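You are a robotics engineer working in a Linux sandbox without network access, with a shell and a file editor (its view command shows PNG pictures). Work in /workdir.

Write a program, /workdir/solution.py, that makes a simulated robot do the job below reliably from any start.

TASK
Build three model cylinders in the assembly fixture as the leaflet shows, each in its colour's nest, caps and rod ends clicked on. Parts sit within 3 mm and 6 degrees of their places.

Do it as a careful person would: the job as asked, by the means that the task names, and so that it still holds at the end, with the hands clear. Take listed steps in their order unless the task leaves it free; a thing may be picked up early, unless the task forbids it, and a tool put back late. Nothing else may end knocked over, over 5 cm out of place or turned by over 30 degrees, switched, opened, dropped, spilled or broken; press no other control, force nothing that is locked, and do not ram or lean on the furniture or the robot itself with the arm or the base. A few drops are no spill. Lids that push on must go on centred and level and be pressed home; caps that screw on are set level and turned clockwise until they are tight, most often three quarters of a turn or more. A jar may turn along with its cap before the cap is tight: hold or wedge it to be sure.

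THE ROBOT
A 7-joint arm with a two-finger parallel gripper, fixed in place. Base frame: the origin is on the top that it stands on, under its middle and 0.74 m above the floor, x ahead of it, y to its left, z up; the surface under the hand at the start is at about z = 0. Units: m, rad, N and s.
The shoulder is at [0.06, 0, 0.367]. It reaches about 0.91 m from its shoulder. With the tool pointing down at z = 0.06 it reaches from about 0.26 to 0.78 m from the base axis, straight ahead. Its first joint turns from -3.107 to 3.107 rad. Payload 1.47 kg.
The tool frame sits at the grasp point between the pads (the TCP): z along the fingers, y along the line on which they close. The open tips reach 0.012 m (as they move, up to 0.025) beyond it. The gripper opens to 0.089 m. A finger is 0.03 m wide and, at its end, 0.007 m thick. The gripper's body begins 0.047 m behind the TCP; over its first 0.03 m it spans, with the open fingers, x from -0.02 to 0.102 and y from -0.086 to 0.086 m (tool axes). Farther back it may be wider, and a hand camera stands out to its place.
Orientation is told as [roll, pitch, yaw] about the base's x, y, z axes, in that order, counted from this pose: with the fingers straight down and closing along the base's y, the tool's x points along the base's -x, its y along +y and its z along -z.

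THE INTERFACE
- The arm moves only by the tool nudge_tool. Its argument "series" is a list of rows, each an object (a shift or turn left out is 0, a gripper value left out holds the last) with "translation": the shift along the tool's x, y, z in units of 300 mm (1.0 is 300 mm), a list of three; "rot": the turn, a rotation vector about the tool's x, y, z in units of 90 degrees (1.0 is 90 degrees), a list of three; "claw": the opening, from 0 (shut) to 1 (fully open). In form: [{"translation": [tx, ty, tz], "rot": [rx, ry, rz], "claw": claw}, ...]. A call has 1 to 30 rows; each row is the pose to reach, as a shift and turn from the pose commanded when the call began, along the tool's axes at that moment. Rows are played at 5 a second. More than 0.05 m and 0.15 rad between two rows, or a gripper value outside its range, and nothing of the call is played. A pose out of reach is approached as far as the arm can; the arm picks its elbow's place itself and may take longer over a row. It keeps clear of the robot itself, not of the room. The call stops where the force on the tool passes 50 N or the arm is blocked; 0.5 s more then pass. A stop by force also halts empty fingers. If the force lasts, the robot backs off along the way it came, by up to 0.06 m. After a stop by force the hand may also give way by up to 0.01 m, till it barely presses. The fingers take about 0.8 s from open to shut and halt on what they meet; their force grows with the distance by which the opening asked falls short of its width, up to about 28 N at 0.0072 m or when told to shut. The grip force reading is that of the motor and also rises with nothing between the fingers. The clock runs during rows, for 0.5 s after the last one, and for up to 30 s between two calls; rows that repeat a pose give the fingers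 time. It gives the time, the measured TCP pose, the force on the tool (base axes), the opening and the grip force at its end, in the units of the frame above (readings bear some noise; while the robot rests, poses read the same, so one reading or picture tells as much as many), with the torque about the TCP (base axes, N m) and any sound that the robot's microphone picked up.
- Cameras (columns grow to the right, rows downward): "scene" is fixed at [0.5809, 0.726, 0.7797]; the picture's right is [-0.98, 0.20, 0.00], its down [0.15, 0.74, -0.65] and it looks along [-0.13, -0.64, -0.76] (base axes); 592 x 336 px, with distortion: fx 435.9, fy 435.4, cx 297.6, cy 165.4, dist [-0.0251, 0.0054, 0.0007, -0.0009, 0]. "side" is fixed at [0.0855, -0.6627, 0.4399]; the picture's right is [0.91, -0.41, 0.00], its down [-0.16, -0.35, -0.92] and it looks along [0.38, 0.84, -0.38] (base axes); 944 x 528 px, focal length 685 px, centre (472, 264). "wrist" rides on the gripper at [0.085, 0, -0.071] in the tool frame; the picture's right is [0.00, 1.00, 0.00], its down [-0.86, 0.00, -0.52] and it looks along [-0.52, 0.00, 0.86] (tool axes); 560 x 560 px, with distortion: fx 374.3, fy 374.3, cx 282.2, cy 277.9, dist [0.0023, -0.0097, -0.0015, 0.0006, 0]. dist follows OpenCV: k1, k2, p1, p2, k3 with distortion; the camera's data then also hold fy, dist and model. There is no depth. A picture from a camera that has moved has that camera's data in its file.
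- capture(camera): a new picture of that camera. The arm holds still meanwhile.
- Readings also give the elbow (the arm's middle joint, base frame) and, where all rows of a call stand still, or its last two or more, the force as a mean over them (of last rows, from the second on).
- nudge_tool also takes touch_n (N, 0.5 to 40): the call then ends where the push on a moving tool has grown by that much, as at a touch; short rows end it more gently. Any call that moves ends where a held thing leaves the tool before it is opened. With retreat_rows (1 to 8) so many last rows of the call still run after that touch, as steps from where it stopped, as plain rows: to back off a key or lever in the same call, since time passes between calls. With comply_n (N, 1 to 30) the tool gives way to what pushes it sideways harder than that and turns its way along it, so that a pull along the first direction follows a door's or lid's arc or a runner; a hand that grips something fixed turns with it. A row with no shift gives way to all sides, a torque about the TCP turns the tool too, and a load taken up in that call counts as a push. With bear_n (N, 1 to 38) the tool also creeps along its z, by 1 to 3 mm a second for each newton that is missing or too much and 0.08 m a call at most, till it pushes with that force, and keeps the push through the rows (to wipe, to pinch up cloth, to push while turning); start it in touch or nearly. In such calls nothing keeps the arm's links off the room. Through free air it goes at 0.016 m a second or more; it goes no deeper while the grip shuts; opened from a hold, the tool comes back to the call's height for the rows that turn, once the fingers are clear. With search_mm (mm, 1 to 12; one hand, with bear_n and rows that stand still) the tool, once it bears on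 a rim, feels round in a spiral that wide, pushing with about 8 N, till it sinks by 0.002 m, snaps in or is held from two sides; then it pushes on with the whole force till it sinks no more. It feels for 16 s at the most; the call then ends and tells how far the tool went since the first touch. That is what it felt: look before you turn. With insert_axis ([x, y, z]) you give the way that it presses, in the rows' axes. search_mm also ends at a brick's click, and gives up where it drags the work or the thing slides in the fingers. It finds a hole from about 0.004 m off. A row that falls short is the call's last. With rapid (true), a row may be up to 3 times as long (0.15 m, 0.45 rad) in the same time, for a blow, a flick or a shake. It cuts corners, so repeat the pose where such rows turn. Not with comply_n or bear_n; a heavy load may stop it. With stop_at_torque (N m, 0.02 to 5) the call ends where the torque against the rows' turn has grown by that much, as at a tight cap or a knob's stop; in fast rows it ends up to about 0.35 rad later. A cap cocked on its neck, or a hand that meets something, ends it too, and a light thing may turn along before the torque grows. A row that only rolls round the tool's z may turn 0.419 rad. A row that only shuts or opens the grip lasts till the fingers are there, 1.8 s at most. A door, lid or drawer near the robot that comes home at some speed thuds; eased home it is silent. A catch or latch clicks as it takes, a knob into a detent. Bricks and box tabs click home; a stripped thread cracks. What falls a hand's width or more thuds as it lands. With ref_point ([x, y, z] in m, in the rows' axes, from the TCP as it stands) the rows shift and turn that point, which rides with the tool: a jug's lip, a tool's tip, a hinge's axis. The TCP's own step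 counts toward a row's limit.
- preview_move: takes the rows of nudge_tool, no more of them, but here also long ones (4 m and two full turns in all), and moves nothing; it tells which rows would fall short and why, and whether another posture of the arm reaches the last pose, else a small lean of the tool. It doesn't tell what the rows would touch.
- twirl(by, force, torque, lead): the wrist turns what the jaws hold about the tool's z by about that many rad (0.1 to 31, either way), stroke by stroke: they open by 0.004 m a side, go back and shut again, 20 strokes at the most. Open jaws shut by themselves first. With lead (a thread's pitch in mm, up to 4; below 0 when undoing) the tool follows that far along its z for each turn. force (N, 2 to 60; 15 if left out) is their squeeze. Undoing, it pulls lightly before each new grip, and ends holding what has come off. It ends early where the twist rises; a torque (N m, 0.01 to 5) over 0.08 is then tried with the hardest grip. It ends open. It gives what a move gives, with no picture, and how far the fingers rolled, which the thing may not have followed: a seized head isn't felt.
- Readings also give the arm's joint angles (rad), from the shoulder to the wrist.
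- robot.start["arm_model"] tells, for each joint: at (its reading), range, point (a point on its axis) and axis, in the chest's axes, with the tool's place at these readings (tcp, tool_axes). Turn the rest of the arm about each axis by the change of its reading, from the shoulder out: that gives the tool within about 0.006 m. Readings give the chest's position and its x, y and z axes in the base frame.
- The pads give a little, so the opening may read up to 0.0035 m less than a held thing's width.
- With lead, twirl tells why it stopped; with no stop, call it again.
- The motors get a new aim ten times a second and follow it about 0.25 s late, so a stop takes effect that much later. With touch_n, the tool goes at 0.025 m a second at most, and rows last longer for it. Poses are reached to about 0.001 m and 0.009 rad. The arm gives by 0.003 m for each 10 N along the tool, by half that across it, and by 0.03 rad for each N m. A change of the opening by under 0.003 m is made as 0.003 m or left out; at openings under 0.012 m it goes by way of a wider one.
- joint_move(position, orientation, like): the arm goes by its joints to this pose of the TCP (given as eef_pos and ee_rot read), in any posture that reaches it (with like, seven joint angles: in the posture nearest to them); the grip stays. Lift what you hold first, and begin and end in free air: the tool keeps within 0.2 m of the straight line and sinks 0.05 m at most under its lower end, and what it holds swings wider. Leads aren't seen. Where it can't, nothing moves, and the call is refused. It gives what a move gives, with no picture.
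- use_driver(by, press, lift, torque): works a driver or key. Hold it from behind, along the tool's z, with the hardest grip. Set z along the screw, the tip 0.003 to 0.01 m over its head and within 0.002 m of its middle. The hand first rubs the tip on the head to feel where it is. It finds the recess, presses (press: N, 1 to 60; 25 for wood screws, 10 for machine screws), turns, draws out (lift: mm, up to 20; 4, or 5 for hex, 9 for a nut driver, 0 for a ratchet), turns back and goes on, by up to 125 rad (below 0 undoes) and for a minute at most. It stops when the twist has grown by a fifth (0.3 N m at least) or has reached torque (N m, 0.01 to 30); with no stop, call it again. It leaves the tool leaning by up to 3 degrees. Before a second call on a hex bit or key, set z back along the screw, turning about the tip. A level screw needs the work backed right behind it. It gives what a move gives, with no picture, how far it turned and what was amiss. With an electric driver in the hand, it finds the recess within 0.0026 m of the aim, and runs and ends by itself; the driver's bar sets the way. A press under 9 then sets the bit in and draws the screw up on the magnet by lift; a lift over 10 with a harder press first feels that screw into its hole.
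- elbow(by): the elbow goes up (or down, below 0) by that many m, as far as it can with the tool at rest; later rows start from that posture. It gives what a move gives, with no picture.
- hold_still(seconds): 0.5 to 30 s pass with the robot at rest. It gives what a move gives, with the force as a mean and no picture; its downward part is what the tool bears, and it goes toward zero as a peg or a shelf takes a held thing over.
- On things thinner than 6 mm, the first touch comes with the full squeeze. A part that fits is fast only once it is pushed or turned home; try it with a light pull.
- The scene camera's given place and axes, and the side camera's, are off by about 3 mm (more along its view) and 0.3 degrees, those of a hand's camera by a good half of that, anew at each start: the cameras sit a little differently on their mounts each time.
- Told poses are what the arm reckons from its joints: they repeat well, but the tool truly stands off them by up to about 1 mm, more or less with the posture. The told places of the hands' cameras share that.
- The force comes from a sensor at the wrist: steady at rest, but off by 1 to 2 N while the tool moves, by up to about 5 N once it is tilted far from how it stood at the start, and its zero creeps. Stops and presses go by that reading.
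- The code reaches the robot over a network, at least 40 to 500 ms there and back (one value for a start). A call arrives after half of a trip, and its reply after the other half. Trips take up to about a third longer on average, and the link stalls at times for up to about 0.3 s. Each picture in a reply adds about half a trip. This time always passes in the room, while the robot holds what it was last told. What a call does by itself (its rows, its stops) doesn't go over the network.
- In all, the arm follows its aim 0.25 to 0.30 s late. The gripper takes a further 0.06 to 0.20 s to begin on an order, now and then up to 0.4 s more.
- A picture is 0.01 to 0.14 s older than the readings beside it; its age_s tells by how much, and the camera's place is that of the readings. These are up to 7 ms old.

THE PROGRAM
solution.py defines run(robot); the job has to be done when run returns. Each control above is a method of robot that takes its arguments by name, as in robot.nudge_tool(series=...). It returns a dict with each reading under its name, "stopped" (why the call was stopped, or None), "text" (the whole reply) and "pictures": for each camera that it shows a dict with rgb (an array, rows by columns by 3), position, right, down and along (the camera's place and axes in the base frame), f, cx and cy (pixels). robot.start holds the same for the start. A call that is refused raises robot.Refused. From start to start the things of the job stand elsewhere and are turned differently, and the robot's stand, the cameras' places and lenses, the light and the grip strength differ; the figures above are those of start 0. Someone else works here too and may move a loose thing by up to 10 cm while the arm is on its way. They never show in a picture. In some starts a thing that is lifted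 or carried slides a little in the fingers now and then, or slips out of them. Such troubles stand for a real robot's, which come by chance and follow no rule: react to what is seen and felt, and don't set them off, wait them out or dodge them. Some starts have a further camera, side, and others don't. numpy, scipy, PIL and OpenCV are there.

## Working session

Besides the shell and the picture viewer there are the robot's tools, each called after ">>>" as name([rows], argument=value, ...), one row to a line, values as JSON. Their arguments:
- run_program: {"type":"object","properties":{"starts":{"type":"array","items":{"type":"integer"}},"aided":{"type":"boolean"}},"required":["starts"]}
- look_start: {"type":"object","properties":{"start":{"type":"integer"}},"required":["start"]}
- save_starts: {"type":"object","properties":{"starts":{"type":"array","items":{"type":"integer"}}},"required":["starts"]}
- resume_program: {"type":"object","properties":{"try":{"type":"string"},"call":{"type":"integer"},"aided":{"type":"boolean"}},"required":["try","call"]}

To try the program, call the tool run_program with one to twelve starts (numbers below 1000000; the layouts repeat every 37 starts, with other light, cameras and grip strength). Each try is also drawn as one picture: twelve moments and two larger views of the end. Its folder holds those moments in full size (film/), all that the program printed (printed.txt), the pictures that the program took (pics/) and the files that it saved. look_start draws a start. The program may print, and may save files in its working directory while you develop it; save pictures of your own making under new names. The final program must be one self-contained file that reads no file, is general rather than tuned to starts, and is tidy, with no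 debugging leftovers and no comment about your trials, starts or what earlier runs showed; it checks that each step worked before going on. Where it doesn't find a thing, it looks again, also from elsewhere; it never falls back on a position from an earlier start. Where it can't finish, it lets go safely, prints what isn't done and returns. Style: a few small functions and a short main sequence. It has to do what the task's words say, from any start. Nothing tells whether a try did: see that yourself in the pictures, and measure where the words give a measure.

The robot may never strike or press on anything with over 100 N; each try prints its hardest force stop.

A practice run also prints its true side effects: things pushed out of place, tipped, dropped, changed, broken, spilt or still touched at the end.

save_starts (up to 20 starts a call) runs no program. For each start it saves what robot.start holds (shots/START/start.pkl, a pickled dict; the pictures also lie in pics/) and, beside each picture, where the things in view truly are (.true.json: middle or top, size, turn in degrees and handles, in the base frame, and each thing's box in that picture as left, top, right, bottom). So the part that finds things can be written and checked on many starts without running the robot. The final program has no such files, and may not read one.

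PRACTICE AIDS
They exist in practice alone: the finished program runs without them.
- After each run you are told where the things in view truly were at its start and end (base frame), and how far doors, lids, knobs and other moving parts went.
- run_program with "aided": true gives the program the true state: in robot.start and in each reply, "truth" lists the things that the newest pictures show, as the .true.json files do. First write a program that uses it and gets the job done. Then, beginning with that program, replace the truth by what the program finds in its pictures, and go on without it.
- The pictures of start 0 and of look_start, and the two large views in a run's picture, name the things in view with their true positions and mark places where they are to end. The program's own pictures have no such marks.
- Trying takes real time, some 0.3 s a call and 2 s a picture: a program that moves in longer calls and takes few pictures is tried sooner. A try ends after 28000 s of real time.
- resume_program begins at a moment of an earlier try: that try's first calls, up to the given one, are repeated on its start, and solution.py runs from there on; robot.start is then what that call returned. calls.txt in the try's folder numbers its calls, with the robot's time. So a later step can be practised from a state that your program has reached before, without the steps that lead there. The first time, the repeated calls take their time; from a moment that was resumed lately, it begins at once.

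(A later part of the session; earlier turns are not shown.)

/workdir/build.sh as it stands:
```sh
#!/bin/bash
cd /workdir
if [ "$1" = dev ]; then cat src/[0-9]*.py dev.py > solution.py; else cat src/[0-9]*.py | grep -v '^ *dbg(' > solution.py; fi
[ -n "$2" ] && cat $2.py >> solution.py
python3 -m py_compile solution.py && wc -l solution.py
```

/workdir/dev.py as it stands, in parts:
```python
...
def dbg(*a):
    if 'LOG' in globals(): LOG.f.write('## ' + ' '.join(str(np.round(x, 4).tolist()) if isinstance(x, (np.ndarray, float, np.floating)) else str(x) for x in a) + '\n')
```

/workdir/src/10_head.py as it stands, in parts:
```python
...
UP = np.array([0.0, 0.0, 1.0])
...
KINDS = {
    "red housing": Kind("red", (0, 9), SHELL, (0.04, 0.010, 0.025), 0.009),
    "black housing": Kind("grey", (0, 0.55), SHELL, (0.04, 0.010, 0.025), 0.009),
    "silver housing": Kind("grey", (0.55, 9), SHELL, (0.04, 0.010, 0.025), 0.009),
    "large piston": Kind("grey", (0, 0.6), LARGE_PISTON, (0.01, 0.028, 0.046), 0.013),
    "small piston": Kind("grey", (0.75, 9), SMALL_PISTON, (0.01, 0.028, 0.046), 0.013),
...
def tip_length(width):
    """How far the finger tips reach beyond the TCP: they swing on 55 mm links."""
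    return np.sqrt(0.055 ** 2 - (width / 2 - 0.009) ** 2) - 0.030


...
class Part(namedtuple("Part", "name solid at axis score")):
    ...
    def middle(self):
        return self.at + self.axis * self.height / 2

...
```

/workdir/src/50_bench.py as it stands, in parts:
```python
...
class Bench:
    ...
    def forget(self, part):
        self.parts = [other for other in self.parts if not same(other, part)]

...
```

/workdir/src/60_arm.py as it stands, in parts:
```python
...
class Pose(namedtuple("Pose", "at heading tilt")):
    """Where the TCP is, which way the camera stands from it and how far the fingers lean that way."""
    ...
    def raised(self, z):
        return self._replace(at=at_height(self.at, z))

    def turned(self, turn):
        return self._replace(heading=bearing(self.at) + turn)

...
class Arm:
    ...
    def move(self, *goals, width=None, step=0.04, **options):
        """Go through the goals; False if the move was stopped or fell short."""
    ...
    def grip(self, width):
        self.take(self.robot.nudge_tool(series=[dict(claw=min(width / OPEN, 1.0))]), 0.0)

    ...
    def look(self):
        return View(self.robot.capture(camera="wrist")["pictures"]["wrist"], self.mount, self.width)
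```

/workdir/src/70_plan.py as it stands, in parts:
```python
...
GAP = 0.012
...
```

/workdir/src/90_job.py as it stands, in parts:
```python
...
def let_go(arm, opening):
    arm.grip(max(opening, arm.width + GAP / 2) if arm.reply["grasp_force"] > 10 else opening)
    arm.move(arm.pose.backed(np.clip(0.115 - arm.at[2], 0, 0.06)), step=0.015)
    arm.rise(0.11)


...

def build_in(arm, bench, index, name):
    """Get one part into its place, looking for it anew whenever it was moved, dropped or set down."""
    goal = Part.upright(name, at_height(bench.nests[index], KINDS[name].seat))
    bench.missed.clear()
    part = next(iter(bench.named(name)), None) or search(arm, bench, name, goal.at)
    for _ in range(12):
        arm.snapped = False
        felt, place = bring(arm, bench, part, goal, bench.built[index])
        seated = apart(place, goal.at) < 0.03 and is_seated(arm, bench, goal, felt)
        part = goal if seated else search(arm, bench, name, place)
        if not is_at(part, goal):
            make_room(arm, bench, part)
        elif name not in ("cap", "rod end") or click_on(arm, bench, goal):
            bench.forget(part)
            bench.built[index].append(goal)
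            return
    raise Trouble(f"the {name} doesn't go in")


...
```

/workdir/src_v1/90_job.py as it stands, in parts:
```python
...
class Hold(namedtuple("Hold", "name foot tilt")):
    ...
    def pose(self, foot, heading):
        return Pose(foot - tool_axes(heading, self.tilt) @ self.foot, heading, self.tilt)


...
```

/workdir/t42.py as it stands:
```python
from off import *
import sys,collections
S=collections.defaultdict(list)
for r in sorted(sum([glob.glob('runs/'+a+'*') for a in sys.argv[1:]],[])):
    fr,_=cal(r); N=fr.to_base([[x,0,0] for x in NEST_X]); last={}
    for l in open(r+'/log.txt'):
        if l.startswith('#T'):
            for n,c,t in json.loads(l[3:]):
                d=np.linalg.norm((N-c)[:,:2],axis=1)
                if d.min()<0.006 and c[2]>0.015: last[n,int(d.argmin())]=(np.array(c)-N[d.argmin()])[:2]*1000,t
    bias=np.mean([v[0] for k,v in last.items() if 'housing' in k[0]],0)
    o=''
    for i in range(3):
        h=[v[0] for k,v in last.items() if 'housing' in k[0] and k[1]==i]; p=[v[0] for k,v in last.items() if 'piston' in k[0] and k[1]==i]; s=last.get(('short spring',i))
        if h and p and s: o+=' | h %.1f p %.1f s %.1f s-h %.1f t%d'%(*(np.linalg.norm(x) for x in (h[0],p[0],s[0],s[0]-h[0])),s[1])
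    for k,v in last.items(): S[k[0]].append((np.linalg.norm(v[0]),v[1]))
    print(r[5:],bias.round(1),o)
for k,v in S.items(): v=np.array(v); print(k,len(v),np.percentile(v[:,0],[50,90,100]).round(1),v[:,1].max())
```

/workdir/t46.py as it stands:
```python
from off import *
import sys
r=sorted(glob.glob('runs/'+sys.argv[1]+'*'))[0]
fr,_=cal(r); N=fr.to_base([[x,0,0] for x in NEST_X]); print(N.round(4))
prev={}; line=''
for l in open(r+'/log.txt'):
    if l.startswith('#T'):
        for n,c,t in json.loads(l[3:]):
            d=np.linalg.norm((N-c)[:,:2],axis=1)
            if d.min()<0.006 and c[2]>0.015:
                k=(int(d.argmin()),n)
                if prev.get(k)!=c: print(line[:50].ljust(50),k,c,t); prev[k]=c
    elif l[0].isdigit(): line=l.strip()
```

```bash
cd /workdir && cat src/70_plan.py src/80_look.py
```

```text
# ---------------------------------------------------------------- planning

HOVER = 0.075
CARRY = 0.027
GAP = 0.012
ENOUGH_ROOM = 0.005
TILTS = (0, -0.3, -0.45, -0.6, 0.25, 0.45, 0.65, 0.85)
DEPTHS = (0.011, 0.008, 0.006, 0.004, 0.002)
OFFSETS = (0, -0.005, 0.005, -0.01, 0.01, -0.0115, 0.0115)


def clearance(obstacles, pose, widths, sweep=0.0):
    """The hand's distance from the obstacles at this pose and for `sweep` behind it."""
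    near = (obstacles[np.linalg.norm(obstacles - pose.backed(0.14).at, axis=1) < 0.25] - pose.at) @ pose.axes
    boxes = HAND + [box for width in widths for box in finger_boxes(width)]
    lowest = min((pose.at + box_points(box) @ pose.axes.T)[:, 2].min() for box in HAND)
    return min(box_distance(near, (np.subtract(low, sweep * UP), high)).min(initial=lowest) for low, high in boxes)


class Grasp(namedtuple("Grasp", "pose part width opening")):
    """A pose of the hand, the part that it takes there, told in the tool frame, and the jaws' shut and open width."""

    @classmethod
    def on(cls, part, pose, *widths):
        return cls(pose, part._replace(at=(part.at - pose.at) @ pose.axes, axis=part.axis @ pose.axes), *widths)

    @property
    def upright_tilt(self):
        """The tool's tilt at which the part is upright; 0 if it is held by its ends."""
        x, y, z = self.part.axis
        return np.arctan2(x, -z) if abs(y) < 0.7 else 0.0

    def resting(self, spot, heading, most_tilt=1.05):
        """The pose that puts the part on the bench, as upright as the hand can; also how far it then drops."""
        pose = Pose(spot, heading, np.clip(self.upright_tilt, -0.6, most_tilt))
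        part, fingers = ((p @ pose.axes[2]).min() for p in (self.part.points, finger_corners(self.width)))
        at = at_height(spot - pose.axes @ self.part.middle, -min(part, fingers - 0.001))
        return pose._replace(at=at), max(part - fingers, 0.0)


def finger_corners(width):
    return box_points(finger_boxes(width)[0])


def most_turn(part, tilt):
    """How far a leaning hand may turn from straight outward: the folded arm would swing its elbow out."""
    return 0.35 if tilt > 0 and span(part.at) < 0.68 else 1.3


def standing_grasps(part, yaw):
    """Yield (cost, pose, width) for the ways to take a part: upright or leaning, mid-pad or near a pad's edge."""
    width, bottom, top = KINDS[part.name].grip
    for heading, tilt, offset in itertools.product(yaw + np.arange(48) * np.pi / 24, TILTS, OFFSETS):
        turn = abs(wrap(heading - bearing(part.at)))
        low = max(bottom - 0.003, 0.002) if tilt else bottom
        entry = low + abs(np.sin(tilt)) * (HALF_PAD + np.sign(tilt) * offset)
        if turn < (most_turn(part, tilt) if tilt else 2.0) and entry < top - 0.0045:
            tips = tool_axes(heading, tilt) @ [offset, 0, tip_length(width)]
            yield (0.0005 * turn + 0.15 * abs(offset) + 0.003 * (abs(tilt) * (1 + 2 * turn) + (tilt != 0)),
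                   Pose(at_height(part.at, entry) - tips, heading, tilt), width)


def fallen_grasps(part):
    """The same for a fallen part: by its sides, so that it can be stood up, or else by its ends, to move it."""
    (radius, *body), (width, *grip) = part.solid[0], KINDS[part.name].grip
    sides = [(width, np.mean(grip))] if part.axis[2] > 0.55 or "piston" in part.name else []
    sides += [(2 * radius, np.mean(body) + np.ptp(body) / 4 * min(part.axis[2], 0))] if part.axis[2] <= 0.55 else []
    for heading, tilt in itertools.product(np.arctan2(*part.axis[1::-1]) + np.arange(32) * np.pi / 16, TILTS):
        turn, axes = abs(wrap(heading - bearing(part.at))), tool_axes(heading, tilt)
        askew = abs(part.axis @ axes[:, 1])
        if turn > (most_turn(part, tilt) if tilt else 2.7) or 0.3 < askew < 0.97:
            continue
        ease = 0.0003 * turn + 0.002 * abs(tilt) * (1 + turn) + 0.015 * askew
        places = sides if askew < 0.5 else [(part.height, part.height / 2)]
        for (width, height), offset, depth in itertools.product(places, OFFSETS, DEPTHS):
            pose = Pose(part.at + height * part.axis - axes @ [offset, 0, tip_length(width) - depth], heading, tilt)
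            if pose.at[2] + (finger_corners(width) @ axes[2]).min() > 0.001:
                grasp = Grasp.on(part, pose, width, width)
                rest, drop = grasp.resting(part.at, heading)
                hold = 0.1 * abs(offset) + 0.8 * max(0.006 - depth, 0.1 * (0.011 - depth)) + 0.04 * height
                lean = np.interp(abs(grasp.upright_tilt - rest.tilt), [0.4, 1.5, 3.2], [0, 0.013, 0.08])
                yield ease + hold + lean + 0.002 * abs(rest.tilt) + 0.3 * drop, pose, width


def plan_grasp(arm, bench, part):
    """The cheapest grasp with enough room that the arm reaches; None if there is none."""
    obstacles, best, best_worth = bench.obstacles(but=part), None, -1.0
    grasps = standing_grasps(part, bench.fixture.yaw) if part.stands else fallen_grasps(part)
    grasps = [(cost + GAP - gap + 0.004 * bench.misses(pose.heading), pose, width, width + gap)
              for cost, pose, width in grasps for gap in (GAP, GAP / 2)]
    for cost, pose, *widths in sorted(grasps, key=lambda grasp: grasp[0]):
        if ENOUGH_ROOM - cost <= best_worth:
            break
        if pose.in_range and (pose.tilt >= 0 or pose.backed(HOVER).in_range):
            room = min(clearance(obstacles, pose, widths, HOVER), ENOUGH_ROOM)
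            if room > max(best_worth + cost, 0.0005) and is_reachable(arm, pose):
                best, best_worth = Grasp.on(part, pose, *widths), room - cost
    dbg("plan", part.name, part.at, part.score, best and (best.pose.at.round(4), round(wrap(best.pose.heading - bearing(part.at)), 2), best.pose.tilt), best_worth, *(("ODD", part.axis, best.part.middle, best.upright_tilt, best.width, best.opening) if best and not part.stands else ()))
    return best


def is_reachable(arm, pose):
    """Steep poses well away from the robot's body need no preview."""
    away = box_distance(at_height(pose.at, 0.08), PLATE) > 0.13
    easy = away and np.linalg.norm(pose.wrist) < 0.62 and abs(pose.tilt) < 0.5
    return easy or arm.reaches(*between(arm.pose, pose.backed(HOVER), step=0.1, turn_step=0.4), pose)


def travel(arm, bench, goal, width=None):
    """Up, across at a height that clears everything, and down to the goal."""
    obstacles = bench.obstacles()
    arm.rise(0.095)
    for z in (0.13, 0.19, 0.26, 0.33):
        across = [pose.raised(max(z, pose.at[2])) for pose in (arm.pose, goal)]
        if all(clearance(obstacles, pose, [width or arm.width]) > 0.01 for pose in between(*across)):
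            break
    return arm.glide(*across, goal, width=width)


def carry(arm, bench, grasp, goal, margin=0.011):
    """Bring a part over the goal, low and round other things, so that it stays upright if it slips out."""
    obstacles, things = bench.obstacles(), bench.things()
    plan = cKDTree(things[:, :2])

    def risk(via):
        legs = [np.linspace(a[:2], b[:2], 30) for a, b in ((arm.at, via), (via, goal.at))]
        return sum(np.linalg.norm(leg[0] - leg[-1]) * (0.1 + np.mean(plan.query(leg)[0] < 0.035)) for leg in legs)

    def height(pose):
        points = pose.at + grasp.part.points @ pose.axes.T
        under = things[np.concatenate(plan.query_ball_point(points[:, :2], margin + 0.003)).astype(int), 2]
        low = pose.at[2] - points[:, 2].min() + max(CARRY, under.max(initial=0) + margin)
        return max(low + np.arange(0, 0.08, 0.01),
                   key=lambda z: min(clearance(obstacles, pose.raised(z), [arm.width]), 0.006) - 0.01 * z)

    tilt = np.median([arm.pose.tilt, 0.0, goal.tilt])
    via = Pose(min([goal.at] + bench.spots(tilt), key=risk), 0.0, tilt).turned(goal.turn)
    path = between(arm.pose, via, goal, step=0.02)
    heights = maximum_filter1d([height(pose) for pose in path], 3)
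    path = [pose.raised(z) for pose, z in zip(path, heights)]
    return arm.rise(heights[0]) and arm.glide(*path, step=0.025) and holds(arm, grasp)


# ---------------------------------------------------------------- looking about

def overview(spot, height=0.34):
    """A pose from which the camera looks down on this spot of the bench."""
    heading, reach = bearing(spot), np.clip(span(spot), 0.15, 0.85)
    tilt = np.interp(reach, [0.15, 0.35, 0.55, 0.85], [-0.3, 0.0, 0.26, 0.7])
    eye = at_height(SHOULDER, height) + flat(heading) * (reach + height * np.tan(0.26 - tilt))
    return Pose(eye - tool_axes(heading, tilt) @ CAMERA, heading, tilt)


def look_from(arm, poses):
    views = []
    for pose in poses:
        arm.glide(arm.pose.raised(max(arm.at[2], pose.at[2])), pose, width=OPEN)
        views.append(arm.look())
    return views


def survey(arm, fixture, height=0.34):
    spots = [(-0.11, -0.14), (-0.33, -0.14), (-0.33, 0.12), (-0.11, 0.12),
             (0.11, 0.12), (0.33, 0.12), (0.33, -0.14), (0.11, -0.14)]
    return look_from(arm, [overview(fixture.to_base([x, y, 0]), height) for x, y in spots])


def find_fixture(arm):
    """Untwist the arm by its joints, which keeps the elbow in, and look round from high up."""
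    hub = Pose(np.array([0.47, 0.0, 0.37]), 0.0, 0.0)
    if not arm.by_joints(hub):
        arm.rise(hub.at[2])
        arm.by_joints(hub)
    for heading, tilt in ((0, 0.2), (-1.0, -0.1), (1.0, -0.1), (1.0, 0.5), (-1.0, 0.5), (0, 0.7), (0, -0.3)):
        arm.glide(Pose(hub.at, heading, tilt), width=OPEN)
        frame = spot_fixture(arm.look())
        if frame:
            return frame
    raise Trouble("the fixture isn't in sight")


def measure_fixture(arm, frame):
    """Look at the labels from several sides: the exact frame, the nests' colours and the camera's mount."""
    stations = [(0, 0.2, -1.4), (0, 0.2, 0), (0, 0.2, 1.4),
                (0, 0.11, 0.7), (0.08, 0.12, 0), (-0.08, 0.12, 0), (0, 0.11, -0.7)]
    outward = bearing(frame.to_base([0, 0, 0]))
    views = look_from(arm, [Pose(frame.to_base([x, -0.03, z]), outward + turn, 0.0) for x, z, turn in stations])
    frame, arm.mount, agree = fit_fixture(views, frame, arm.mount, (9, 5, 3, 2))
    dbg("CAL", list(map(float, frame)), arm.mount.round(6).tolist(), agree)
    if agree < 0.7:
        raise Trouble("the fixture's labels can't be made out")
    middles = frame.to_base([np.mean(swatch, 0) for swatch in SWATCHES])
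    swatches = np.median([view.colours(middles) for view in views], 0)
    red = np.argmax(swatches[:, 0] / swatches[:, 1])
    black = min({0, 1, 2} - {red}, key=lambda i: swatches[i].sum())
    return frame, ["red" if i == red else "black" if i == black else "silver" for i in range(3)]


def look_round(arm, bench, name, spot):
    """Look for a part from three sides of a spot, or from higher up where the hand can't get round it."""
    obstacles, views = bench.obstacles(), []
    for turn in np.copysign(1.9, arm.pose.turn) * np.array([1, 0, -1]):
        heading, aside = bearing(spot) + turn, spot + 0.04 * turn * flat(bearing(spot) + np.pi / 2)
        poses = [overview(aside, height) for height in (0.26, 0.32, 0.4)]
        if 0.28 < span(spot) < 0.68:
            poses.insert(0, Pose(at_height(spot, 0.12) + 0.03 * flat(heading), heading, 0.0))
        travel(arm, bench, next((p for p in poses if clearance(obstacles, p, [OPEN]) > 0.01), poses[-1]), OPEN)
        views.append(arm.look())
        bench.mask_known(views[-1], KINDS[name].hue == "grey")
    dbg("SEARCH", name, spot)
    return locate(views, name, spot)


def sightings(arm, bench, name, place):
    """Yield what is most like a lost part: around its last place, standing anywhere, lying anywhere."""
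    yield look_round(arm, bench, name, place)
    known = bench.named(name)
    bench.note(survey(arm, bench.fixture, 0.29))
    for part in bench.named(name):
        if not any(same(part, old) for old in known):
            bench.forget(part)
            yield look_round(arm, bench, name, part.at)
    grid = bench.fixture.to_base(box_points(((-0.32, -0.17, 0), (0.32, 0.15, 0)), 0.17))
    for spot in sorted(grid, key=lambda spot: np.linalg.norm(spot - place)):
        yield look_round(arm, bench, name, spot)


def search(arm, bench, name, place):
    """Find a part that was last at `place`, however it lies now."""
    bench.doubt(name, place)
    found = []
    for part in filter(None, sightings(arm, bench, name, at_height(place, 0.0))):
        found.append(part)
        dbg("sighting", part.middle, part.axis, part.score)
        if max(part.score for part in found) > 0.3 - 0.007 * len(found):
            break
    part = max(found, key=lambda part: part.score, default=None)
    if not part or part.score < 0.17:
        raise Trouble(f"no {name} is to be found")
    bench.parts = [other for other in bench.parts if not rules_out(part, other)] + [part]
    return part


def look_closely(arm, bench, part, grasp):
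    """Look at the part from two sides, ending over it; the part as now seen, or None if it has gone."""
    hover, obstacles = grasp.pose.backed(HOVER), bench.obstacles()
    inward = -np.copysign(1.0, hover.turn)
    sides = [hover._replace(heading=hover.heading + inward)] if not hover.tilt else []
    first = next((p for p in sides if clearance(obstacles, p, [OPEN]) > 0.01), hover.backed(0.05))
    travel(arm, bench, first, width=grasp.opening)
    views = [arm.look()]
    arm.glide(hover)
    views.append(arm.look())
    bench.forget(part)
    if part.stands:
        bench.note(views)
        part = next((p for p in bench.named(part.name) if p.stands and np.linalg.norm(p.at - part.at) < 0.02), part)
    part, fits = fit_part(views, part, (4, 3, 2))
    dbg("refit", part.at, fits[-1])
    bench.parts = [other for other in bench.parts if not rules_out(part, other)]
    return part if fits[-1] > 0.3 else None
```

```bash
cd /workdir && python3 - <<'E'
p='src/90_job.py'; s=open(p).read()
s=s.replace('''def build_in(arm, bench, index, name):''','''def centre(arm, goal):
    """Pressing drags a cylinder toward the robot, up to its nest's wall: pinch it back to the middle."""
    width, _, top = KINDS[goal.name].grip
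    pinch = Pose(goal.at + (top / 3 + tip_length(width)) * UP, 0.0, 0.0).turned(np.copysign(np.pi / 2, arm.pose.turn))
    arm.move(pinch.raised(arm.at[2]), width=width + GAP)
    if arm.move(pinch, step=0.005, touch_n=6):
        arm.grip(0.0)
    let_go(arm, width + GAP)


def build_in(arm, bench, index, name):''')
s=s.replace('''            bench.forget(part)
            bench.built[index].append(goal)
''','''            if name == "rod end":
                centre(arm, goal)
                dbg("centred", arm.look() and 1)
            bench.forget(part)
            bench.built[index].append(goal)
''')
open(p,'w').write(s)
E
./build.sh dev
```

```text
1385 solution.py
```

>>> run_program(starts=[91,78], aided=true)

```text
start 91: the program ran to its end; ended at 622 s after 349 calls; force stops 0; side effects: none; picture: runs/039_start91/film.png
truly, at the start (base frame, m): red housing middle [0.616, 0.304, 0.013], turned -16.0 degrees; large piston middle [0.502, 0.384, 0.024], turned 143.0 degrees; short spring middle [0.4, 0.281, 0.006], turned 105.0 degrees; black housing middle [0.811, 0.22, 0.013], turned -97.0 degrees; small piston middle [0.519, 0.321, 0.024], turned 162.0 degrees; short spring middle [0.369, 0.218, 0.006], turned -132.0 degrees; silver housing middle [0.661, 0.217, 0.013], turned 23.0 degrees; large piston middle [0.431, 0.331, 0.024], turned 111.0 degrees; short spring middle [0.528, 0.179, 0.006], turned 43.0 degrees; blue cap middle [0.435, 0.036, 0.006], turned -152.0 degrees; rod end middle [0.321, -0.051, 0.009], turned 85.0 degrees; blue cap middle [0.215, 0.148, 0.006], turned 115.0 degrees; rod end middle [0.301, 0.204, 0.009], turned 123.0 degrees; blue cap middle [0.29, 0.321, 0.006], turned -165.0 degrees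; rod end middle [0.396, -0.016, 0.009], turned -36.0 degrees
truly, at the end (base frame, m): red housing middle [0.458, 0.214, 0.022], turned -90.0 degrees; large piston middle [0.458, 0.214, 0.037], turned 61.0 degrees; short spring middle [0.458, 0.213, 0.025], turned 34.0 degrees; black housing middle [0.405, 0.16, 0.022], turned -155.0 degrees; small piston middle [0.405, 0.161, 0.037], turned 79.0 degrees; short spring middle [0.352, 0.108, 0.025], turned -129.0 degrees; silver housing middle [0.352, 0.107, 0.022], turned -45.0 degrees; large piston middle [0.353, 0.108, 0.037], turned 21.0 degrees; short spring middle [0.405, 0.16, 0.025], turned -39.0 degrees; blue cap middle [0.352, 0.107, 0.037], turned 156.0 degrees; rod end middle [0.458, 0.214, 0.062], turned 48.0 degrees; blue cap middle [0.405, 0.161, 0.038], turned 40.0 degrees; rod end middle [0.352, 0.108, 0.062], turned 40.0 degrees; blue cap middle [0.458, 0.214, 0.037], turned 99.0 degrees; rod end middle [0.405, 0.161, 0.062], turned -80.0 degrees; leaflet middle [0.599, -0.066, 0.133], turned -133.0 degrees
All three cylinders are built.

start 78: the program ran to its end; ended at 633 s after 354 calls; force stops 0; side effects: none; picture: runs/039_start78/film.png
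truly, at the start (base frame, m): red housing middle [0.758, 0.136, 0.013], turned 157.0 degrees; large piston middle [0.679, 0.141, 0.024], turned -174.0 degrees; short spring middle [0.552, 0.238, 0.006], turned 10.0 degrees; black housing middle [0.71, 0.238, 0.013], turned 112.0 degrees; small piston middle [0.548, 0.082, 0.024], turned 92.0 degrees; short spring middle [0.629, 0.241, 0.006], turned -99.0 degrees; silver housing middle [0.55, 0.292, 0.013], turned -96.0 degrees; large piston middle [0.653, 0.314, 0.024], turned -53.0 degrees; short spring middle [0.389, 0.447, 0.006], turned -92.0 degrees; blue cap middle [0.441, 0.022, 0.006], turned -72.0 degrees; rod end middle [0.37, 0.293, 0.009], turned -50.0 degrees; blue cap middle [0.464, 0.319, 0.006], turned -98.0 degrees; rod end middle [0.458, 0.378, 0.009], turned 12.0 degrees; blue cap middle [0.251, 0.103, 0.006], turned -139.0 degrees; rod end middle [0.166, 0.174, 0.009], turned 34.0 degrees
truly, at the end (base frame, m): red housing middle [0.524, 0.177, 0.022], turned -117.0 degrees; large piston middle [0.375, 0.177, 0.037], turned -98.0 degrees; short spring middle [0.374, 0.177, 0.025], turned 21.0 degrees; black housing middle [0.449, 0.177, 0.022], turned 180.0 degrees; small piston middle [0.449, 0.177, 0.037], turned 174.0 degrees; short spring middle [0.449, 0.177, 0.025], turned -28.0 degrees; silver housing middle [0.375, 0.177, 0.022], turned -36.0 degrees; large piston middle [0.525, 0.177, 0.037], turned 9.0 degrees; short spring middle [0.525, 0.177, 0.025], turned -53.0 degrees; blue cap middle [0.449, 0.177, 0.037], turned 18.0 degrees; rod end middle [0.449, 0.177, 0.061], turned -8.0 degrees; blue cap middle [0.375, 0.177, 0.037], turned -46.0 degrees; rod end middle [0.375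, 0.177, 0.062], turned 58.0 degrees; blue cap middle [0.524, 0.177, 0.037], turned -79.0 degrees; rod end middle [0.525, 0.177, 0.062], turned 99.0 degrees; leaflet middle [0.45, -0.136, 0.133], turned -180.0 degrees
All three cylinders are built.
```

```bash
cd /workdir && OMP_NUM_THREADS=1 python3 t42.py 039; OMP_NUM_THREADS=1 python3 t46.py 039_start78 | tail -32; grep -n "centre<\|let_go<centre" runs/039_start78/log.txt | cut -c1-300
```

```text
039_start78 [-0.7 -1.1]  | h 1.4 p 1.0 s 1.0 s-h 1.0 t0 | h 1.5 p 1.5 s 1.5 s-h 0.0 t0 | h 1.1 p 1.1 s 1.5 s-h 1.0 t0
039_start91 [-1.6 -0.8]  | h 1.5 p 1.5 s 2.0 s-h 1.0 t0 | h 2.0 p 1.6 s 2.0 s-h 0.0 t0 | h 1.9 p 0.6 s 1.6 s-h 1.0 t0
red housing 2 [1.5 1.5 1.5] 0.0
black housing 2 [1.7 1.9 2. ] 0.0
silver housing 2 [1.5 1.9 1.9] 0.0
large piston 4 [1.1 1.4 1.5] 0.0
small piston 2 [1.5 1.6 1.6] 0.0
short spring 6 [1.6 2.  2. ] 0.0
blue cap 6 [1.5 1.8 1.9] 0.0
rod end 6 [1.5 1.6 1.6] 0.0
209 t381.8 nudge move<travel<look_closely  p[0.441 (0, 'red housing') [0.524, 0.177, 0.022] 0
209 t381.8 nudge move<travel<look_closely  p[0.441 (0, 'large piston') [0.524, 0.177, 0.037] 0
209 t381.8 nudge move<travel<look_closely  p[0.441 (0, 'short spring') [0.524, 0.177, 0.025] 0
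209 t381.8 nudge move<travel<look_closely  p[0.441 (0, 'blue cap') [0.524, 0.177, 0.037] 0
221 t405.2 nudge move<is_seated<build_in  p[0.4502 (1, 'black housing') [0.45, 0.178, 0.022] 0
221 t405.2 nudge move<is_seated<build_in  p[0.4502 (1, 'blue cap') [0.45, 0.178, 0.038] 0
228 t414.8 joint by_joints<travel<look_closely {'p (1, 'black housing') [0.449, 0.177, 0.022] 0
228 t414.8 joint by_joints<travel<look_closely {'p (1, 'small piston') [0.449, 0.177, 0.037] 0
228 t414.8 joint by_joints<travel<look_closely {'p (1, 'short spring') [0.449, 0.177, 0.025] 0
228 t414.8 joint by_joints<travel<look_closely {'p (1, 'blue cap') [0.449, 0.177, 0.037] 0
240 t438.4 nudge move<is_seated<build_in  p[0.3749 (2, 'large piston') [0.375, 0.178, 0.037] 0
240 t438.4 nudge move<is_seated<build_in  p[0.3749 (2, 'blue cap') [0.375, 0.177, 0.038] 0
249 t452.0 nudge move<travel<look_closely  p[0.21, (2, 'large piston') [0.374, 0.177, 0.037] 0
249 t452.0 nudge move<travel<look_closely  p[0.21, (2, 'short spring') [0.373, 0.178, 0.025] 0
249 t452.0 nudge move<travel<look_closely  p[0.21, (2, 'blue cap') [0.375, 0.177, 0.037] 0
289 t523.5 nudge move<is_seated<build_in  p[0.5249 (0, 'large piston') [0.525, 0.177, 0.037] 0
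289 t523.5 nudge move<is_seated<build_in  p[0.5249 (0, 'short spring') [0.525, 0.177, 0.025] 0
289 t523.5 nudge move<is_seated<build_in  p[0.5249 (0, 'rod end') [0.525, 0.177, 0.062] 0
316 t570.9 nudge move<is_seated<build_in  p[0.4503 (1, 'black housing') [0.45, 0.177, 0.022] 0
316 t570.9 nudge move<is_seated<build_in  p[0.4503 (1, 'small piston') [0.45, 0.178, 0.037] 0
316 t570.9 nudge move<is_seated<build_in  p[0.4503 (1, 'short spring') [0.45, 0.178, 0.025] 0
316 t570.9 nudge move<is_seated<build_in  p[0.4503 (1, 'blue cap') [0.45, 0.177, 0.037] 0
316 t570.9 nudge move<is_seated<build_in  p[0.4503 (1, 'rod end') [0.45, 0.178, 0.062] 0
326 t585.3 nudge move<let_go<centre  p[0.4495, 0.1 (1, 'black housing') [0.449, 0.177, 0.022] 0
326 t585.3 nudge move<let_go<centre  p[0.4495, 0.1 (1, 'small piston') [0.449, 0.177, 0.037] 0
326 t585.3 nudge move<let_go<centre  p[0.4495, 0.1 (1, 'short spring') [0.449, 0.177, 0.025] 0
326 t585.3 nudge move<let_go<centre  p[0.4495, 0.1 (1, 'blue cap') [0.449, 0.177, 0.037] 0
326 t585.3 nudge move<let_go<centre  p[0.4495, 0.1 (1, 'rod end') [0.449, 0.177, 0.061] 0
342 t615.5 nudge move<is_seated<build_in  p[0.3753 (2, 'large piston') [0.375, 0.177, 0.037] 0
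342 t615.5 nudge move<is_seated<build_in  p[0.3753 (2, 'short spring') [0.374, 0.178, 0.025] 0
342 t615.5 nudge move<is_seated<build_in  p[0.3753 (2, 'rod end') [0.375, 0.177, 0.062] 0
352 t630.7 nudge move<let_go<centre  p[0.3748, 0.1 (2, 'short spring') [0.374, 0.177, 0.025] 0
435:295 t531.8 nudge move<centre<build_in  p[0.5249, 0.1784, 0.1287] r[-0.001, -0.004, -1.204] F[0.0, -0.3, -0.3] w0.03 g0.1 q[0.054, 0.431, 0.314, 2.128, -0.232, 0.616, -1.407] e[0.2271, 0.0251, 0.6121] 
436:296 t534.6 nudge move<centre<build_in {'touch_n': 6} p[0.5254, 0.1777, 0.0833] r[-0.001, -0.004, -1.204] F[-0.1, -0.2, 0.0] w0.03 g0.1 q[0.086, 0.545, 0.271, 2.115, -0.29, 0.518, -1.365] e[0.2532, 0.0311, 0.5921] 
437:297 t535.9 nudge grip<centre<build_in  p[0.5253, 0.1777, 0.0833] r[-0.001, -0.004, -1.204] F[-0.3, -0.2, 0.2] w0.0177 g27.8 q[0.086, 0.545, 0.271, 2.115, -0.29, 0.518, -1.365] e[0.2532, 0.0311, 0.5921] 
438:298 t537.1 nudge grip<let_go<centre  p[0.5253, 0.1777, 0.0832] r[-0.001, -0.004, -1.204] F[-0.5, -0.3, -0.1] w0.03 g0.1 q[0.086, 0.545, 0.271, 2.115, -0.29, 0.517, -1.365] e[0.2532, 0.0311, 0.5921] 
439:299 t538.5 nudge move<let_go<centre  p[0.5251, 0.1781, 0.1145] r[-0.001, -0.004, -1.204] F[0.0, -0.2, -0.2] w0.03 g0.0 q[0.059, 0.466, 0.305, 2.126, -0.253, 0.585, -1.391] e[0.235, 0.0261, 0.6059] 
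473:322 t578.8 nudge move<centre<build_in  p[0.4505, 0.1788, 0.1292] r[0.0, -0.003, -1.148] F[-0.4, -0.5, -0.4] w0.03 g0.0 q[0.367, 0.241, 0.061, 2.4, -0.038, 0.503, -1.534] e[0.172, 0.046, 0.6391] 
474:323 t581.6 nudge move<centre<build_in {'touch_n': 6} p[0.4502, 0.1782, 0.0822] r[-0.002, -0.004, -1.14] F[-0.3, -0.4, -0.1] w0.03 g0.0 q[0.37, 0.377, 0.052, 2.393, -0.063, 0.374, -1.525] e[0.2052, 0.059, 0.6199] 
475:324 t582.9 nudge grip<centre<build_in  p[0.4502, 0.1782, 0.0823] r[-0.002, -0.004, -1.14] F[-0.1, -0.2, -0.2] w0.0181 g28.4 q[0.368, 0.377, 0.052, 2.393, -0.063, 0.374, -1.524] e[0.2052, 0.059, 0.6199] 
476:325 t583.9 nudge grip<let_go<centre  p[0.4502, 0.1782, 0.0822] r[-0.002, -0.004, -1.14] F[-0.2, -0.2, -0.2] w0.03 g0.1 q[0.368, 0.377, 0.052, 2.393, -0.063, 0.374, -1.524] e[0.2052, 0.059, 0.6199] 
477:326 t585.3 nudge move<let_go<centre  p[0.4495, 0.1782, 0.1153] r[0.0, -0.004, -1.14] F[-0.2, -0.4, -0.6] w0.03 g0.1 q[0.356, 0.278, 0.068, 2.403, -0.051, 0.463, -1.534] e[0.1809, 0.0491, 0.634] 
510:348 t624.2 nudge move<centre<build_in  p[0.3761, 0.1787, 0.1324] r[-0.005, -0.002, -1.054] F[-0.2, -0.1, -0.4] w0.03 g0.1 q[0.244, 0.068, 0.264, 2.634, -0.044, 0.449, -1.539] e[0.1248, 0.0301, 0.6559] 
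511:349 t627.0 nudge move<centre<build_in {'touch_n': 6} p[0.375, 0.178, 0.0829] r[0.001, 0.002, -1.054] F[-0.1, -0.4, -0.3] w0.03 g0.1 q[0.276, 0.244, 0.202, 2.634, -0.175, 0.272, -1.447] e[0.1731, 0.043, 0.6389] 
512:350 t628.2 nudge grip<centre<build_in  p[0.3749, 0.1779, 0.083] r[0.001, 0.002, -1.054] F[-0.4, -0.4, -0.5] w0.0181 g28.0 q[0.276, 0.244, 0.202, 2.634, -0.175, 0.272, -1.445] e[0.1731, 0.043, 0.6389] 
513:351 t629.2 nudge grip<let_go<centre  p[0.3749, 0.1779, 0.0829] r[0.001, 0.002, -1.054] F[-0.2, -0.4, -0.2] w0.03 g0.0 q[0.276, 0.244, 0.202, 2.634, -0.175, 0.271, -1.445] e[0.1731, 0.043, 0.6389] 
514:352 t630.7 nudge move<let_go<centre  p[0.3748, 0.1781, 0.1152] r[0.001, 0.002, -1.054] F[-0.3, -0.7, -0.4] w0.03 g0.0 q[0.237, 0.124, 0.262, 2.644, -0.08, 0.377, -1.515] e[0.141, 0.034, 0.6518] 
```

```bash
cd /workdir && cp -r src src_v6 && ./build.sh && grep -n "dbg\|LOG\|truth\|open(" solution.py; awk 'length>120' solution.py; python3 -m pyflakes solution.py 2>/dev/null | head
```

```text
1325 solution.py
```

>>> run_program(starts=[20,21,22,23,24,25])

```text
start 20: the program ran to its end; ended at 680 s after 355 calls; force stops 0; side effects: none; picture: runs/040_start20/film.png
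truly, at the start (base frame, m): red housing middle [0.463, -0.095, 0.013], turned -178.0 degrees; large piston middle [0.805, -0.13, 0.024], turned -115.0 degrees; short spring middle [0.353, -0.311, 0.006], turned -22.0 degrees; black housing middle [0.64, -0.194, 0.013], turned 81.0 degrees; small piston middle [0.712, -0.306, 0.024], turned 115.0 degrees; short spring middle [0.37, -0.192, 0.006], turned 127.0 degrees; silver housing middle [0.597, -0.372, 0.013], turned -28.0 degrees; large piston middle [0.598, -0.029, 0.024], turned -67.0 degrees; short spring middle [0.656, -0.126, 0.006], turned -118.0 degrees; blue cap middle [0.539, -0.135, 0.006], turned -63.0 degrees; rod end middle [0.42, -0.332, 0.009], turned 23.0 degrees; blue cap middle [0.426, -0.161, 0.006], turned 116.0 degrees; rod end middle [0.362, -0.386, 0.009], turned -17.0 degrees; blue cap middle [0.183, -0.257, 0.006], turned 128.0 degrees; rod end middle [0.314, -0.363, 0.009], turned 52.0 degrees; leaflet middle [0.413, -0.558, 0.133], turned 179.0 degrees
truly, at the end (base frame, m): red housing middle [0.574, -0.273, 0.022], turned 109.0 degrees; large piston middle [0.425, -0.272, 0.037], turned 167.0 degrees; short spring middle [0.5, -0.274, 0.025], turned -86.0 degrees; black housing middle [0.5, -0.273, 0.022], turned -9.0 degrees; small piston middle [0.5, -0.273, 0.037], turned 52.0 degrees; short spring middle [0.424, -0.273, 0.025], turned 65.0 degrees; silver housing middle [0.425, -0.273, 0.022], turned -81.0 degrees; large piston middle [0.575, -0.273, 0.037], turned -157.0 degrees; short spring middle [0.576, -0.274, 0.025], turned 153.0 degrees; blue cap middle [0.425, -0.273, 0.038], turned -139.0 degrees; rod end middle [0.575, -0.273, 0.061], turned 16.0 degrees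; blue cap middle [0.5, -0.273, 0.037], turned 49.0 degrees; rod end middle [0.5, -0.273, 0.061], turned -53.0 degrees; blue cap middle [0.575, -0.273, 0.038], turned 107.0 degrees; rod end middle [0.425, -0.272, 0.062], turned 14.0 degrees; leaflet middle [0.413, -0.558, 0.133], turned 179.0 degrees
All three cylinders are built.

start 21: the program ran to its end; ended at 1099 s after 552 calls; force stops 0; side effects: none; picture: runs/040_start21/film.png
truly, at the start (base frame, m): red housing middle [0.422, 0.141, 0.013], turned -29.0 degrees; large piston middle [0.639, 0.154, 0.024], turned 146.0 degrees; short spring middle [0.643, 0.354, 0.006], turned 94.0 degrees; black housing middle [0.572, 0.503, 0.013], turned 158.0 degrees; small piston middle [0.793, 0.271, 0.024], turned 124.0 degrees; short spring middle [0.403, -0.234, 0.006], turned 14.0 degrees; silver housing middle [0.609, 0.076, 0.013], turned -140.0 degrees; large piston middle [0.563, 0.289, 0.024], turned -158.0 degrees; short spring middle [0.249, -0.023, 0.006], turned 87.0 degrees; blue cap middle [0.572, -0.021, 0.006], turned 31.0 degrees; rod end middle [0.419, 0.29, 0.009], turned 118.0 degrees; blue cap middle [0.451, -0.029, 0.006], turned 119.0 degrees; rod end middle [0.499, 0.025, 0.009], turned -69.0 degrees; blue cap middle [0.287, -0.247, 0.006], turned -103.0 degrees; rod end middle [0.309, 0.201, 0.009], turned -97.0 degrees; leaflet middle [0.697, -0.131, 0.133], turned -135.0 degrees
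truly, at the end (base frame, m): red housing middle [0.528, 0.143, 0.022], turned -30.0 degrees; large piston middle [0.423, 0.037, 0.037], turned 94.0 degrees; short spring middle [0.423, 0.036, 0.025], turned 42.0 degrees; black housing middle [0.475, 0.09, 0.022], turned 68.0 degrees; small piston middle [0.475, 0.09, 0.037], turned -1.0 degrees; short spring middle [0.475, 0.089, 0.025], turned 3.0 degrees; silver housing middle [0.422, 0.037, 0.022], turned 174.0 degrees; large piston middle [0.528, 0.142, 0.037], turned 126.0 degrees; short spring middle [0.529, 0.142, 0.025], turned 29.0 degrees; blue cap middle [0.528, 0.143, 0.037], turned -14.0 degrees; rod end middle [0.475, 0.089, 0.062], turned 35.0 degrees; blue cap middle [0.476, 0.09, 0.038], turned 111.0 degrees; rod end middle [0.528, 0.142, 0.062], turned -69.0 degrees; blue cap middle [0.422, 0.037, 0.037], turned -96.0 degrees; rod end middle [0.423, 0.037, 0.061], turned -178.0 degrees; leaflet middle [0.697, -0.131, 0.133], turned -135.0 degrees
All three cylinders are built.

start 22: the program ran to its end; ended at 720 s after 361 calls; force stops 0; side effects: none; picture: runs/040_start22/film.png
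truly, at the start (base frame, m): red housing middle [0.348, 0.082, 0.013], turned -56.0 degrees; large piston middle [0.811, 0.311, 0.024], turned 52.0 degrees; short spring middle [0.406, 0.207, 0.006], turned 107.0 degrees; black housing middle [0.734, 0.304, 0.013], turned 29.0 degrees; small piston middle [0.648, 0.129, 0.024], turned 141.0 degrees; short spring middle [0.67, 0.179, 0.006], turned 146.0 degrees; silver housing middle [0.542, 0.061, 0.013], turned -58.0 degrees; large piston middle [0.358, 0.233, 0.024], turned -69.0 degrees; short spring middle [0.647, 0.318, 0.006], turned -26.0 degrees; blue cap middle [0.249, 0.139, 0.006], turned -52.0 degrees; rod end middle [0.395, -0.071, 0.009], turned 102.0 degrees; blue cap middle [0.466, 0.235, 0.006], turned 128.0 degrees; rod end middle [0.28, -0.086, 0.009], turned 23.0 degrees; blue cap middle [0.31, -0.147, 0.006], turned 18.0 degrees; rod end middle [0.498, -0.003, 0.009], turned 143.0 degrees; leaflet middle [0.729, -0.022, 0.133], turned -135.0 degrees
truly, at the end (base frame, m): red housing middle [0.564, 0.178, 0.022], turned -111.0 degrees; large piston middle [0.564, 0.178, 0.037], turned -2.0 degrees; short spring middle [0.513, 0.124, 0.025], turned 31.0 degrees; black housing middle [0.511, 0.125, 0.022], turned -35.0 degrees; small piston middle [0.511, 0.125, 0.037], turned 90.0 degrees; short spring middle [0.457, 0.071, 0.025], turned 90.0 degrees; silver housing middle [0.457, 0.072, 0.022], turned -65.0 degrees; large piston middle [0.458, 0.072, 0.037], turned -151.0 degrees; short spring middle [0.563, 0.177, 0.025], turned -89.0 degrees; blue cap middle [0.457, 0.072, 0.037], turned -135.0 degrees; rod end middle [0.458, 0.072, 0.061], turned 72.0 degrees; blue cap middle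 [0.564, 0.178, 0.037], turned 58.0 degrees; rod end middle [0.564, 0.178, 0.062], turned -1.0 degrees; blue cap middle [0.511, 0.125, 0.037], turned 7.0 degrees; rod end middle [0.511, 0.125, 0.061], turned 92.0 degrees; leaflet middle [0.731, -0.023, 0.133], turned -134.0 degrees
All three cylinders are built.

start 23: the program ran to its end; ended at 869 s after 414 calls; force stops 0; side effects: none; picture: runs/040_start23/film.png
truly, at the start (base frame, m): red housing middle [0.336, 0.267, 0.013], turned 78.0 degrees; large piston middle [0.681, 0.492, 0.024], turned -8.0 degrees; short spring middle [0.523, 0.136, 0.006], turned -24.0 degrees; black housing middle [0.666, 0.386, 0.013], turned -178.0 degrees; small piston middle [0.541, 0.364, 0.024], turned 171.0 degrees; short spring middle [0.338, 0.101, 0.006], turned 169.0 degrees; silver housing middle [0.605, 0.523, 0.013], turned 35.0 degrees; large piston middle [0.466, 0.309, 0.024], turned 152.0 degrees; short spring middle [0.619, 0.092, 0.006], turned 121.0 degrees; blue cap middle [0.211, 0.254, 0.006], turned 60.0 degrees; rod end middle [0.364, 0.033, 0.009], turned -161.0 degrees; blue cap middle [0.277, -0.12, 0.006], turned -165.0 degrees; rod end middle [0.426, 0.003, 0.009], turned 20.0 degrees; blue cap middle [0.5, 0.022, 0.006], turned 146.0 degrees; rod end middle [0.231, 0.025, 0.009], turned 147.0 degrees
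truly, at the end (base frame, m): red housing middle [0.528, 0.213, 0.022], turned -8.0 degrees; large piston middle [0.529, 0.214, 0.037], turned -90.0 degrees; short spring middle [0.529, 0.212, 0.025], turned -21.0 degrees; black housing middle [0.476, 0.161, 0.022], turned 113.0 degrees; small piston middle [0.476, 0.161, 0.037], turned 98.0 degrees; short spring middle [0.423, 0.107, 0.025], turned 94.0 degrees; silver housing middle [0.422, 0.107, 0.022], turned -58.0 degrees; large piston middle [0.423, 0.107, 0.037], turned 69.0 degrees; short spring middle [0.478, 0.16, 0.025], turned 58.0 degrees; blue cap middle [0.422, 0.107, 0.037], turned -45.0 degrees; rod end middle [0.529, 0.214, 0.062], turned 141.0 degrees; blue cap middle [0.528, 0.213, 0.037], turned -179.0 degrees; rod end middle [0.476, 0.161, 0.061], turned -25.0 degrees; blue cap middle [0.476, 0.161, 0.037], turned 101.0 degrees; rod end middle [0.423, 0.107, 0.062], turned 93.0 degrees; leaflet middle [0.697, -0.027, 0.133], turned -138.0 degrees
All three cylinders are built.

start 24: the program ran to its end; ended at 651 s after 346 calls; force stops 0; side effects: none; picture: runs/040_start24/film.png
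truly, at the start (base frame, m): red housing middle [0.608, 0.238, 0.013], turned -61.0 degrees; large piston middle [0.667, 0.363, 0.024], turned -16.0 degrees; short spring middle [0.507, 0.038, 0.006], turned -128.0 degrees; black housing middle [0.699, 0.096, 0.013], turned 134.0 degrees; small piston middle [0.602, 0.327, 0.024], turned 19.0 degrees; short spring middle [0.563, 0.27, 0.006], turned -177.0 degrees; silver housing middle [0.616, 0.121, 0.013], turned 130.0 degrees; large piston middle [0.428, 0.386, 0.024], turned 97.0 degrees; short spring middle [0.311, -0.092, 0.006], turned -141.0 degrees; blue cap middle [0.368, 0.271, 0.006], turned -2.0 degrees; rod end middle [0.395, 0.114, 0.009], turned -125.0 degrees; blue cap middle [0.272, 0.036, 0.006], turned 99.0 degrees; rod end middle [0.385, 0.18, 0.009], turned -44.0 degrees; blue cap middle [0.487, -0.037, 0.006], turned -115.0 degrees; rod end middle [0.181, 0.116, 0.009], turned 160.0 degrees
truly, at the end (base frame, m): red housing middle [0.529, 0.143, 0.022], turned -124.0 degrees; large piston middle [0.529, 0.143, 0.037], turned -88.0 degrees; short spring middle [0.477, 0.089, 0.025], turned -119.0 degrees; black housing middle [0.476, 0.09, 0.022], turned 82.0 degrees; small piston middle [0.476, 0.09, 0.037], turned -54.0 degrees; short spring middle [0.423, 0.037, 0.025], turned 99.0 degrees; silver housing middle [0.422, 0.037, 0.022], turned 78.0 degrees; large piston middle [0.423, 0.037, 0.037], turned 8.0 degrees; short spring middle [0.529, 0.142, 0.025], turned -153.0 degrees; blue cap middle [0.476, 0.09, 0.037], turned -83.0 degrees; rod end middle [0.529, 0.143, 0.061], turned -123.0 degrees; blue cap middle [0.422, 0.037, 0.037], turned 47.0 degrees; rod end middle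 [0.476, 0.09, 0.061], turned -119.0 degrees; blue cap middle [0.529, 0.143, 0.037], turned -151.0 degrees; rod end middle [0.423, 0.037, 0.062], turned 97.0 degrees; leaflet middle [0.686, -0.133, 0.133], turned -136.0 degrees
All three cylinders are built.

start 25: the program ran to its end; ended at 764 s after 383 calls; force stops 0; side effects: none; picture: runs/040_start25/film.png
truly, at the start (base frame, m): red housing middle [0.701, -0.236, 0.013], turned -138.0 degrees; large piston middle [0.628, -0.234, 0.024], turned -89.0 degrees; short spring middle [0.313, -0.081, 0.006], turned -75.0 degrees; black housing middle [0.365, -0.36, 0.013], turned 85.0 degrees; small piston middle [0.392, -0.275, 0.024], turned -66.0 degrees; short spring middle [0.237, -0.157, 0.006], turned -50.0 degrees; silver housing middle [0.44, -0.151, 0.013], turned 60.0 degrees; large piston middle [0.492, -0.376, 0.024], turned -168.0 degrees; short spring middle [0.616, -0.331, 0.006], turned -126.0 degrees; blue cap middle [0.213, -0.385, 0.006], turned 128.0 degrees; rod end middle [0.061, -0.264, 0.009], turned 71.0 degrees; blue cap middle [-0.027, -0.255, 0.006], turned 122.0 degrees; rod end middle [0.157, -0.139, 0.009], turned 22.0 degrees; blue cap middle [0.161, -0.284, 0.006], turned 29.0 degrees; rod end middle [0.206, -0.197, 0.009], turned 155.0 degrees
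truly, at the end (base frame, m): red housing middle [0.474, -0.223, 0.022], turned 165.0 degrees; large piston middle [0.475, -0.223, 0.037], turned -141.0 degrees; short spring middle [0.474, -0.224, 0.025], turned -141.0 degrees; black housing middle [0.4, -0.223, 0.022], turned 50.0 degrees; small piston middle [0.4, -0.223, 0.037], turned -109.0 degrees; short spring middle [0.4, -0.225, 0.025], turned -76.0 degrees; silver housing middle [0.325, -0.223, 0.022], turned 60.0 degrees; large piston middle [0.325, -0.223, 0.037], turned 141.0 degrees; short spring middle [0.324, -0.223, 0.025], turned 170.0 degrees; blue cap middle [0.325, -0.223, 0.037], turned 99.0 degrees; rod end middle [0.325, -0.223, 0.062], turned 72.0 degrees; blue cap middle [0.4, -0.223, 0.037], turned 141.0 degrees; rod end middle [0.475, -0.223, 0.061], turned -48.0 degrees; blue cap middle [0.475, -0.223, 0.038], turned 15.0 degrees; rod end middle [0.4, -0.223, 0.061], turned 111.0 degrees; leaflet middle [0.415, -0.531, 0.133], turned -180.0 degrees
All three cylinders are built.
```

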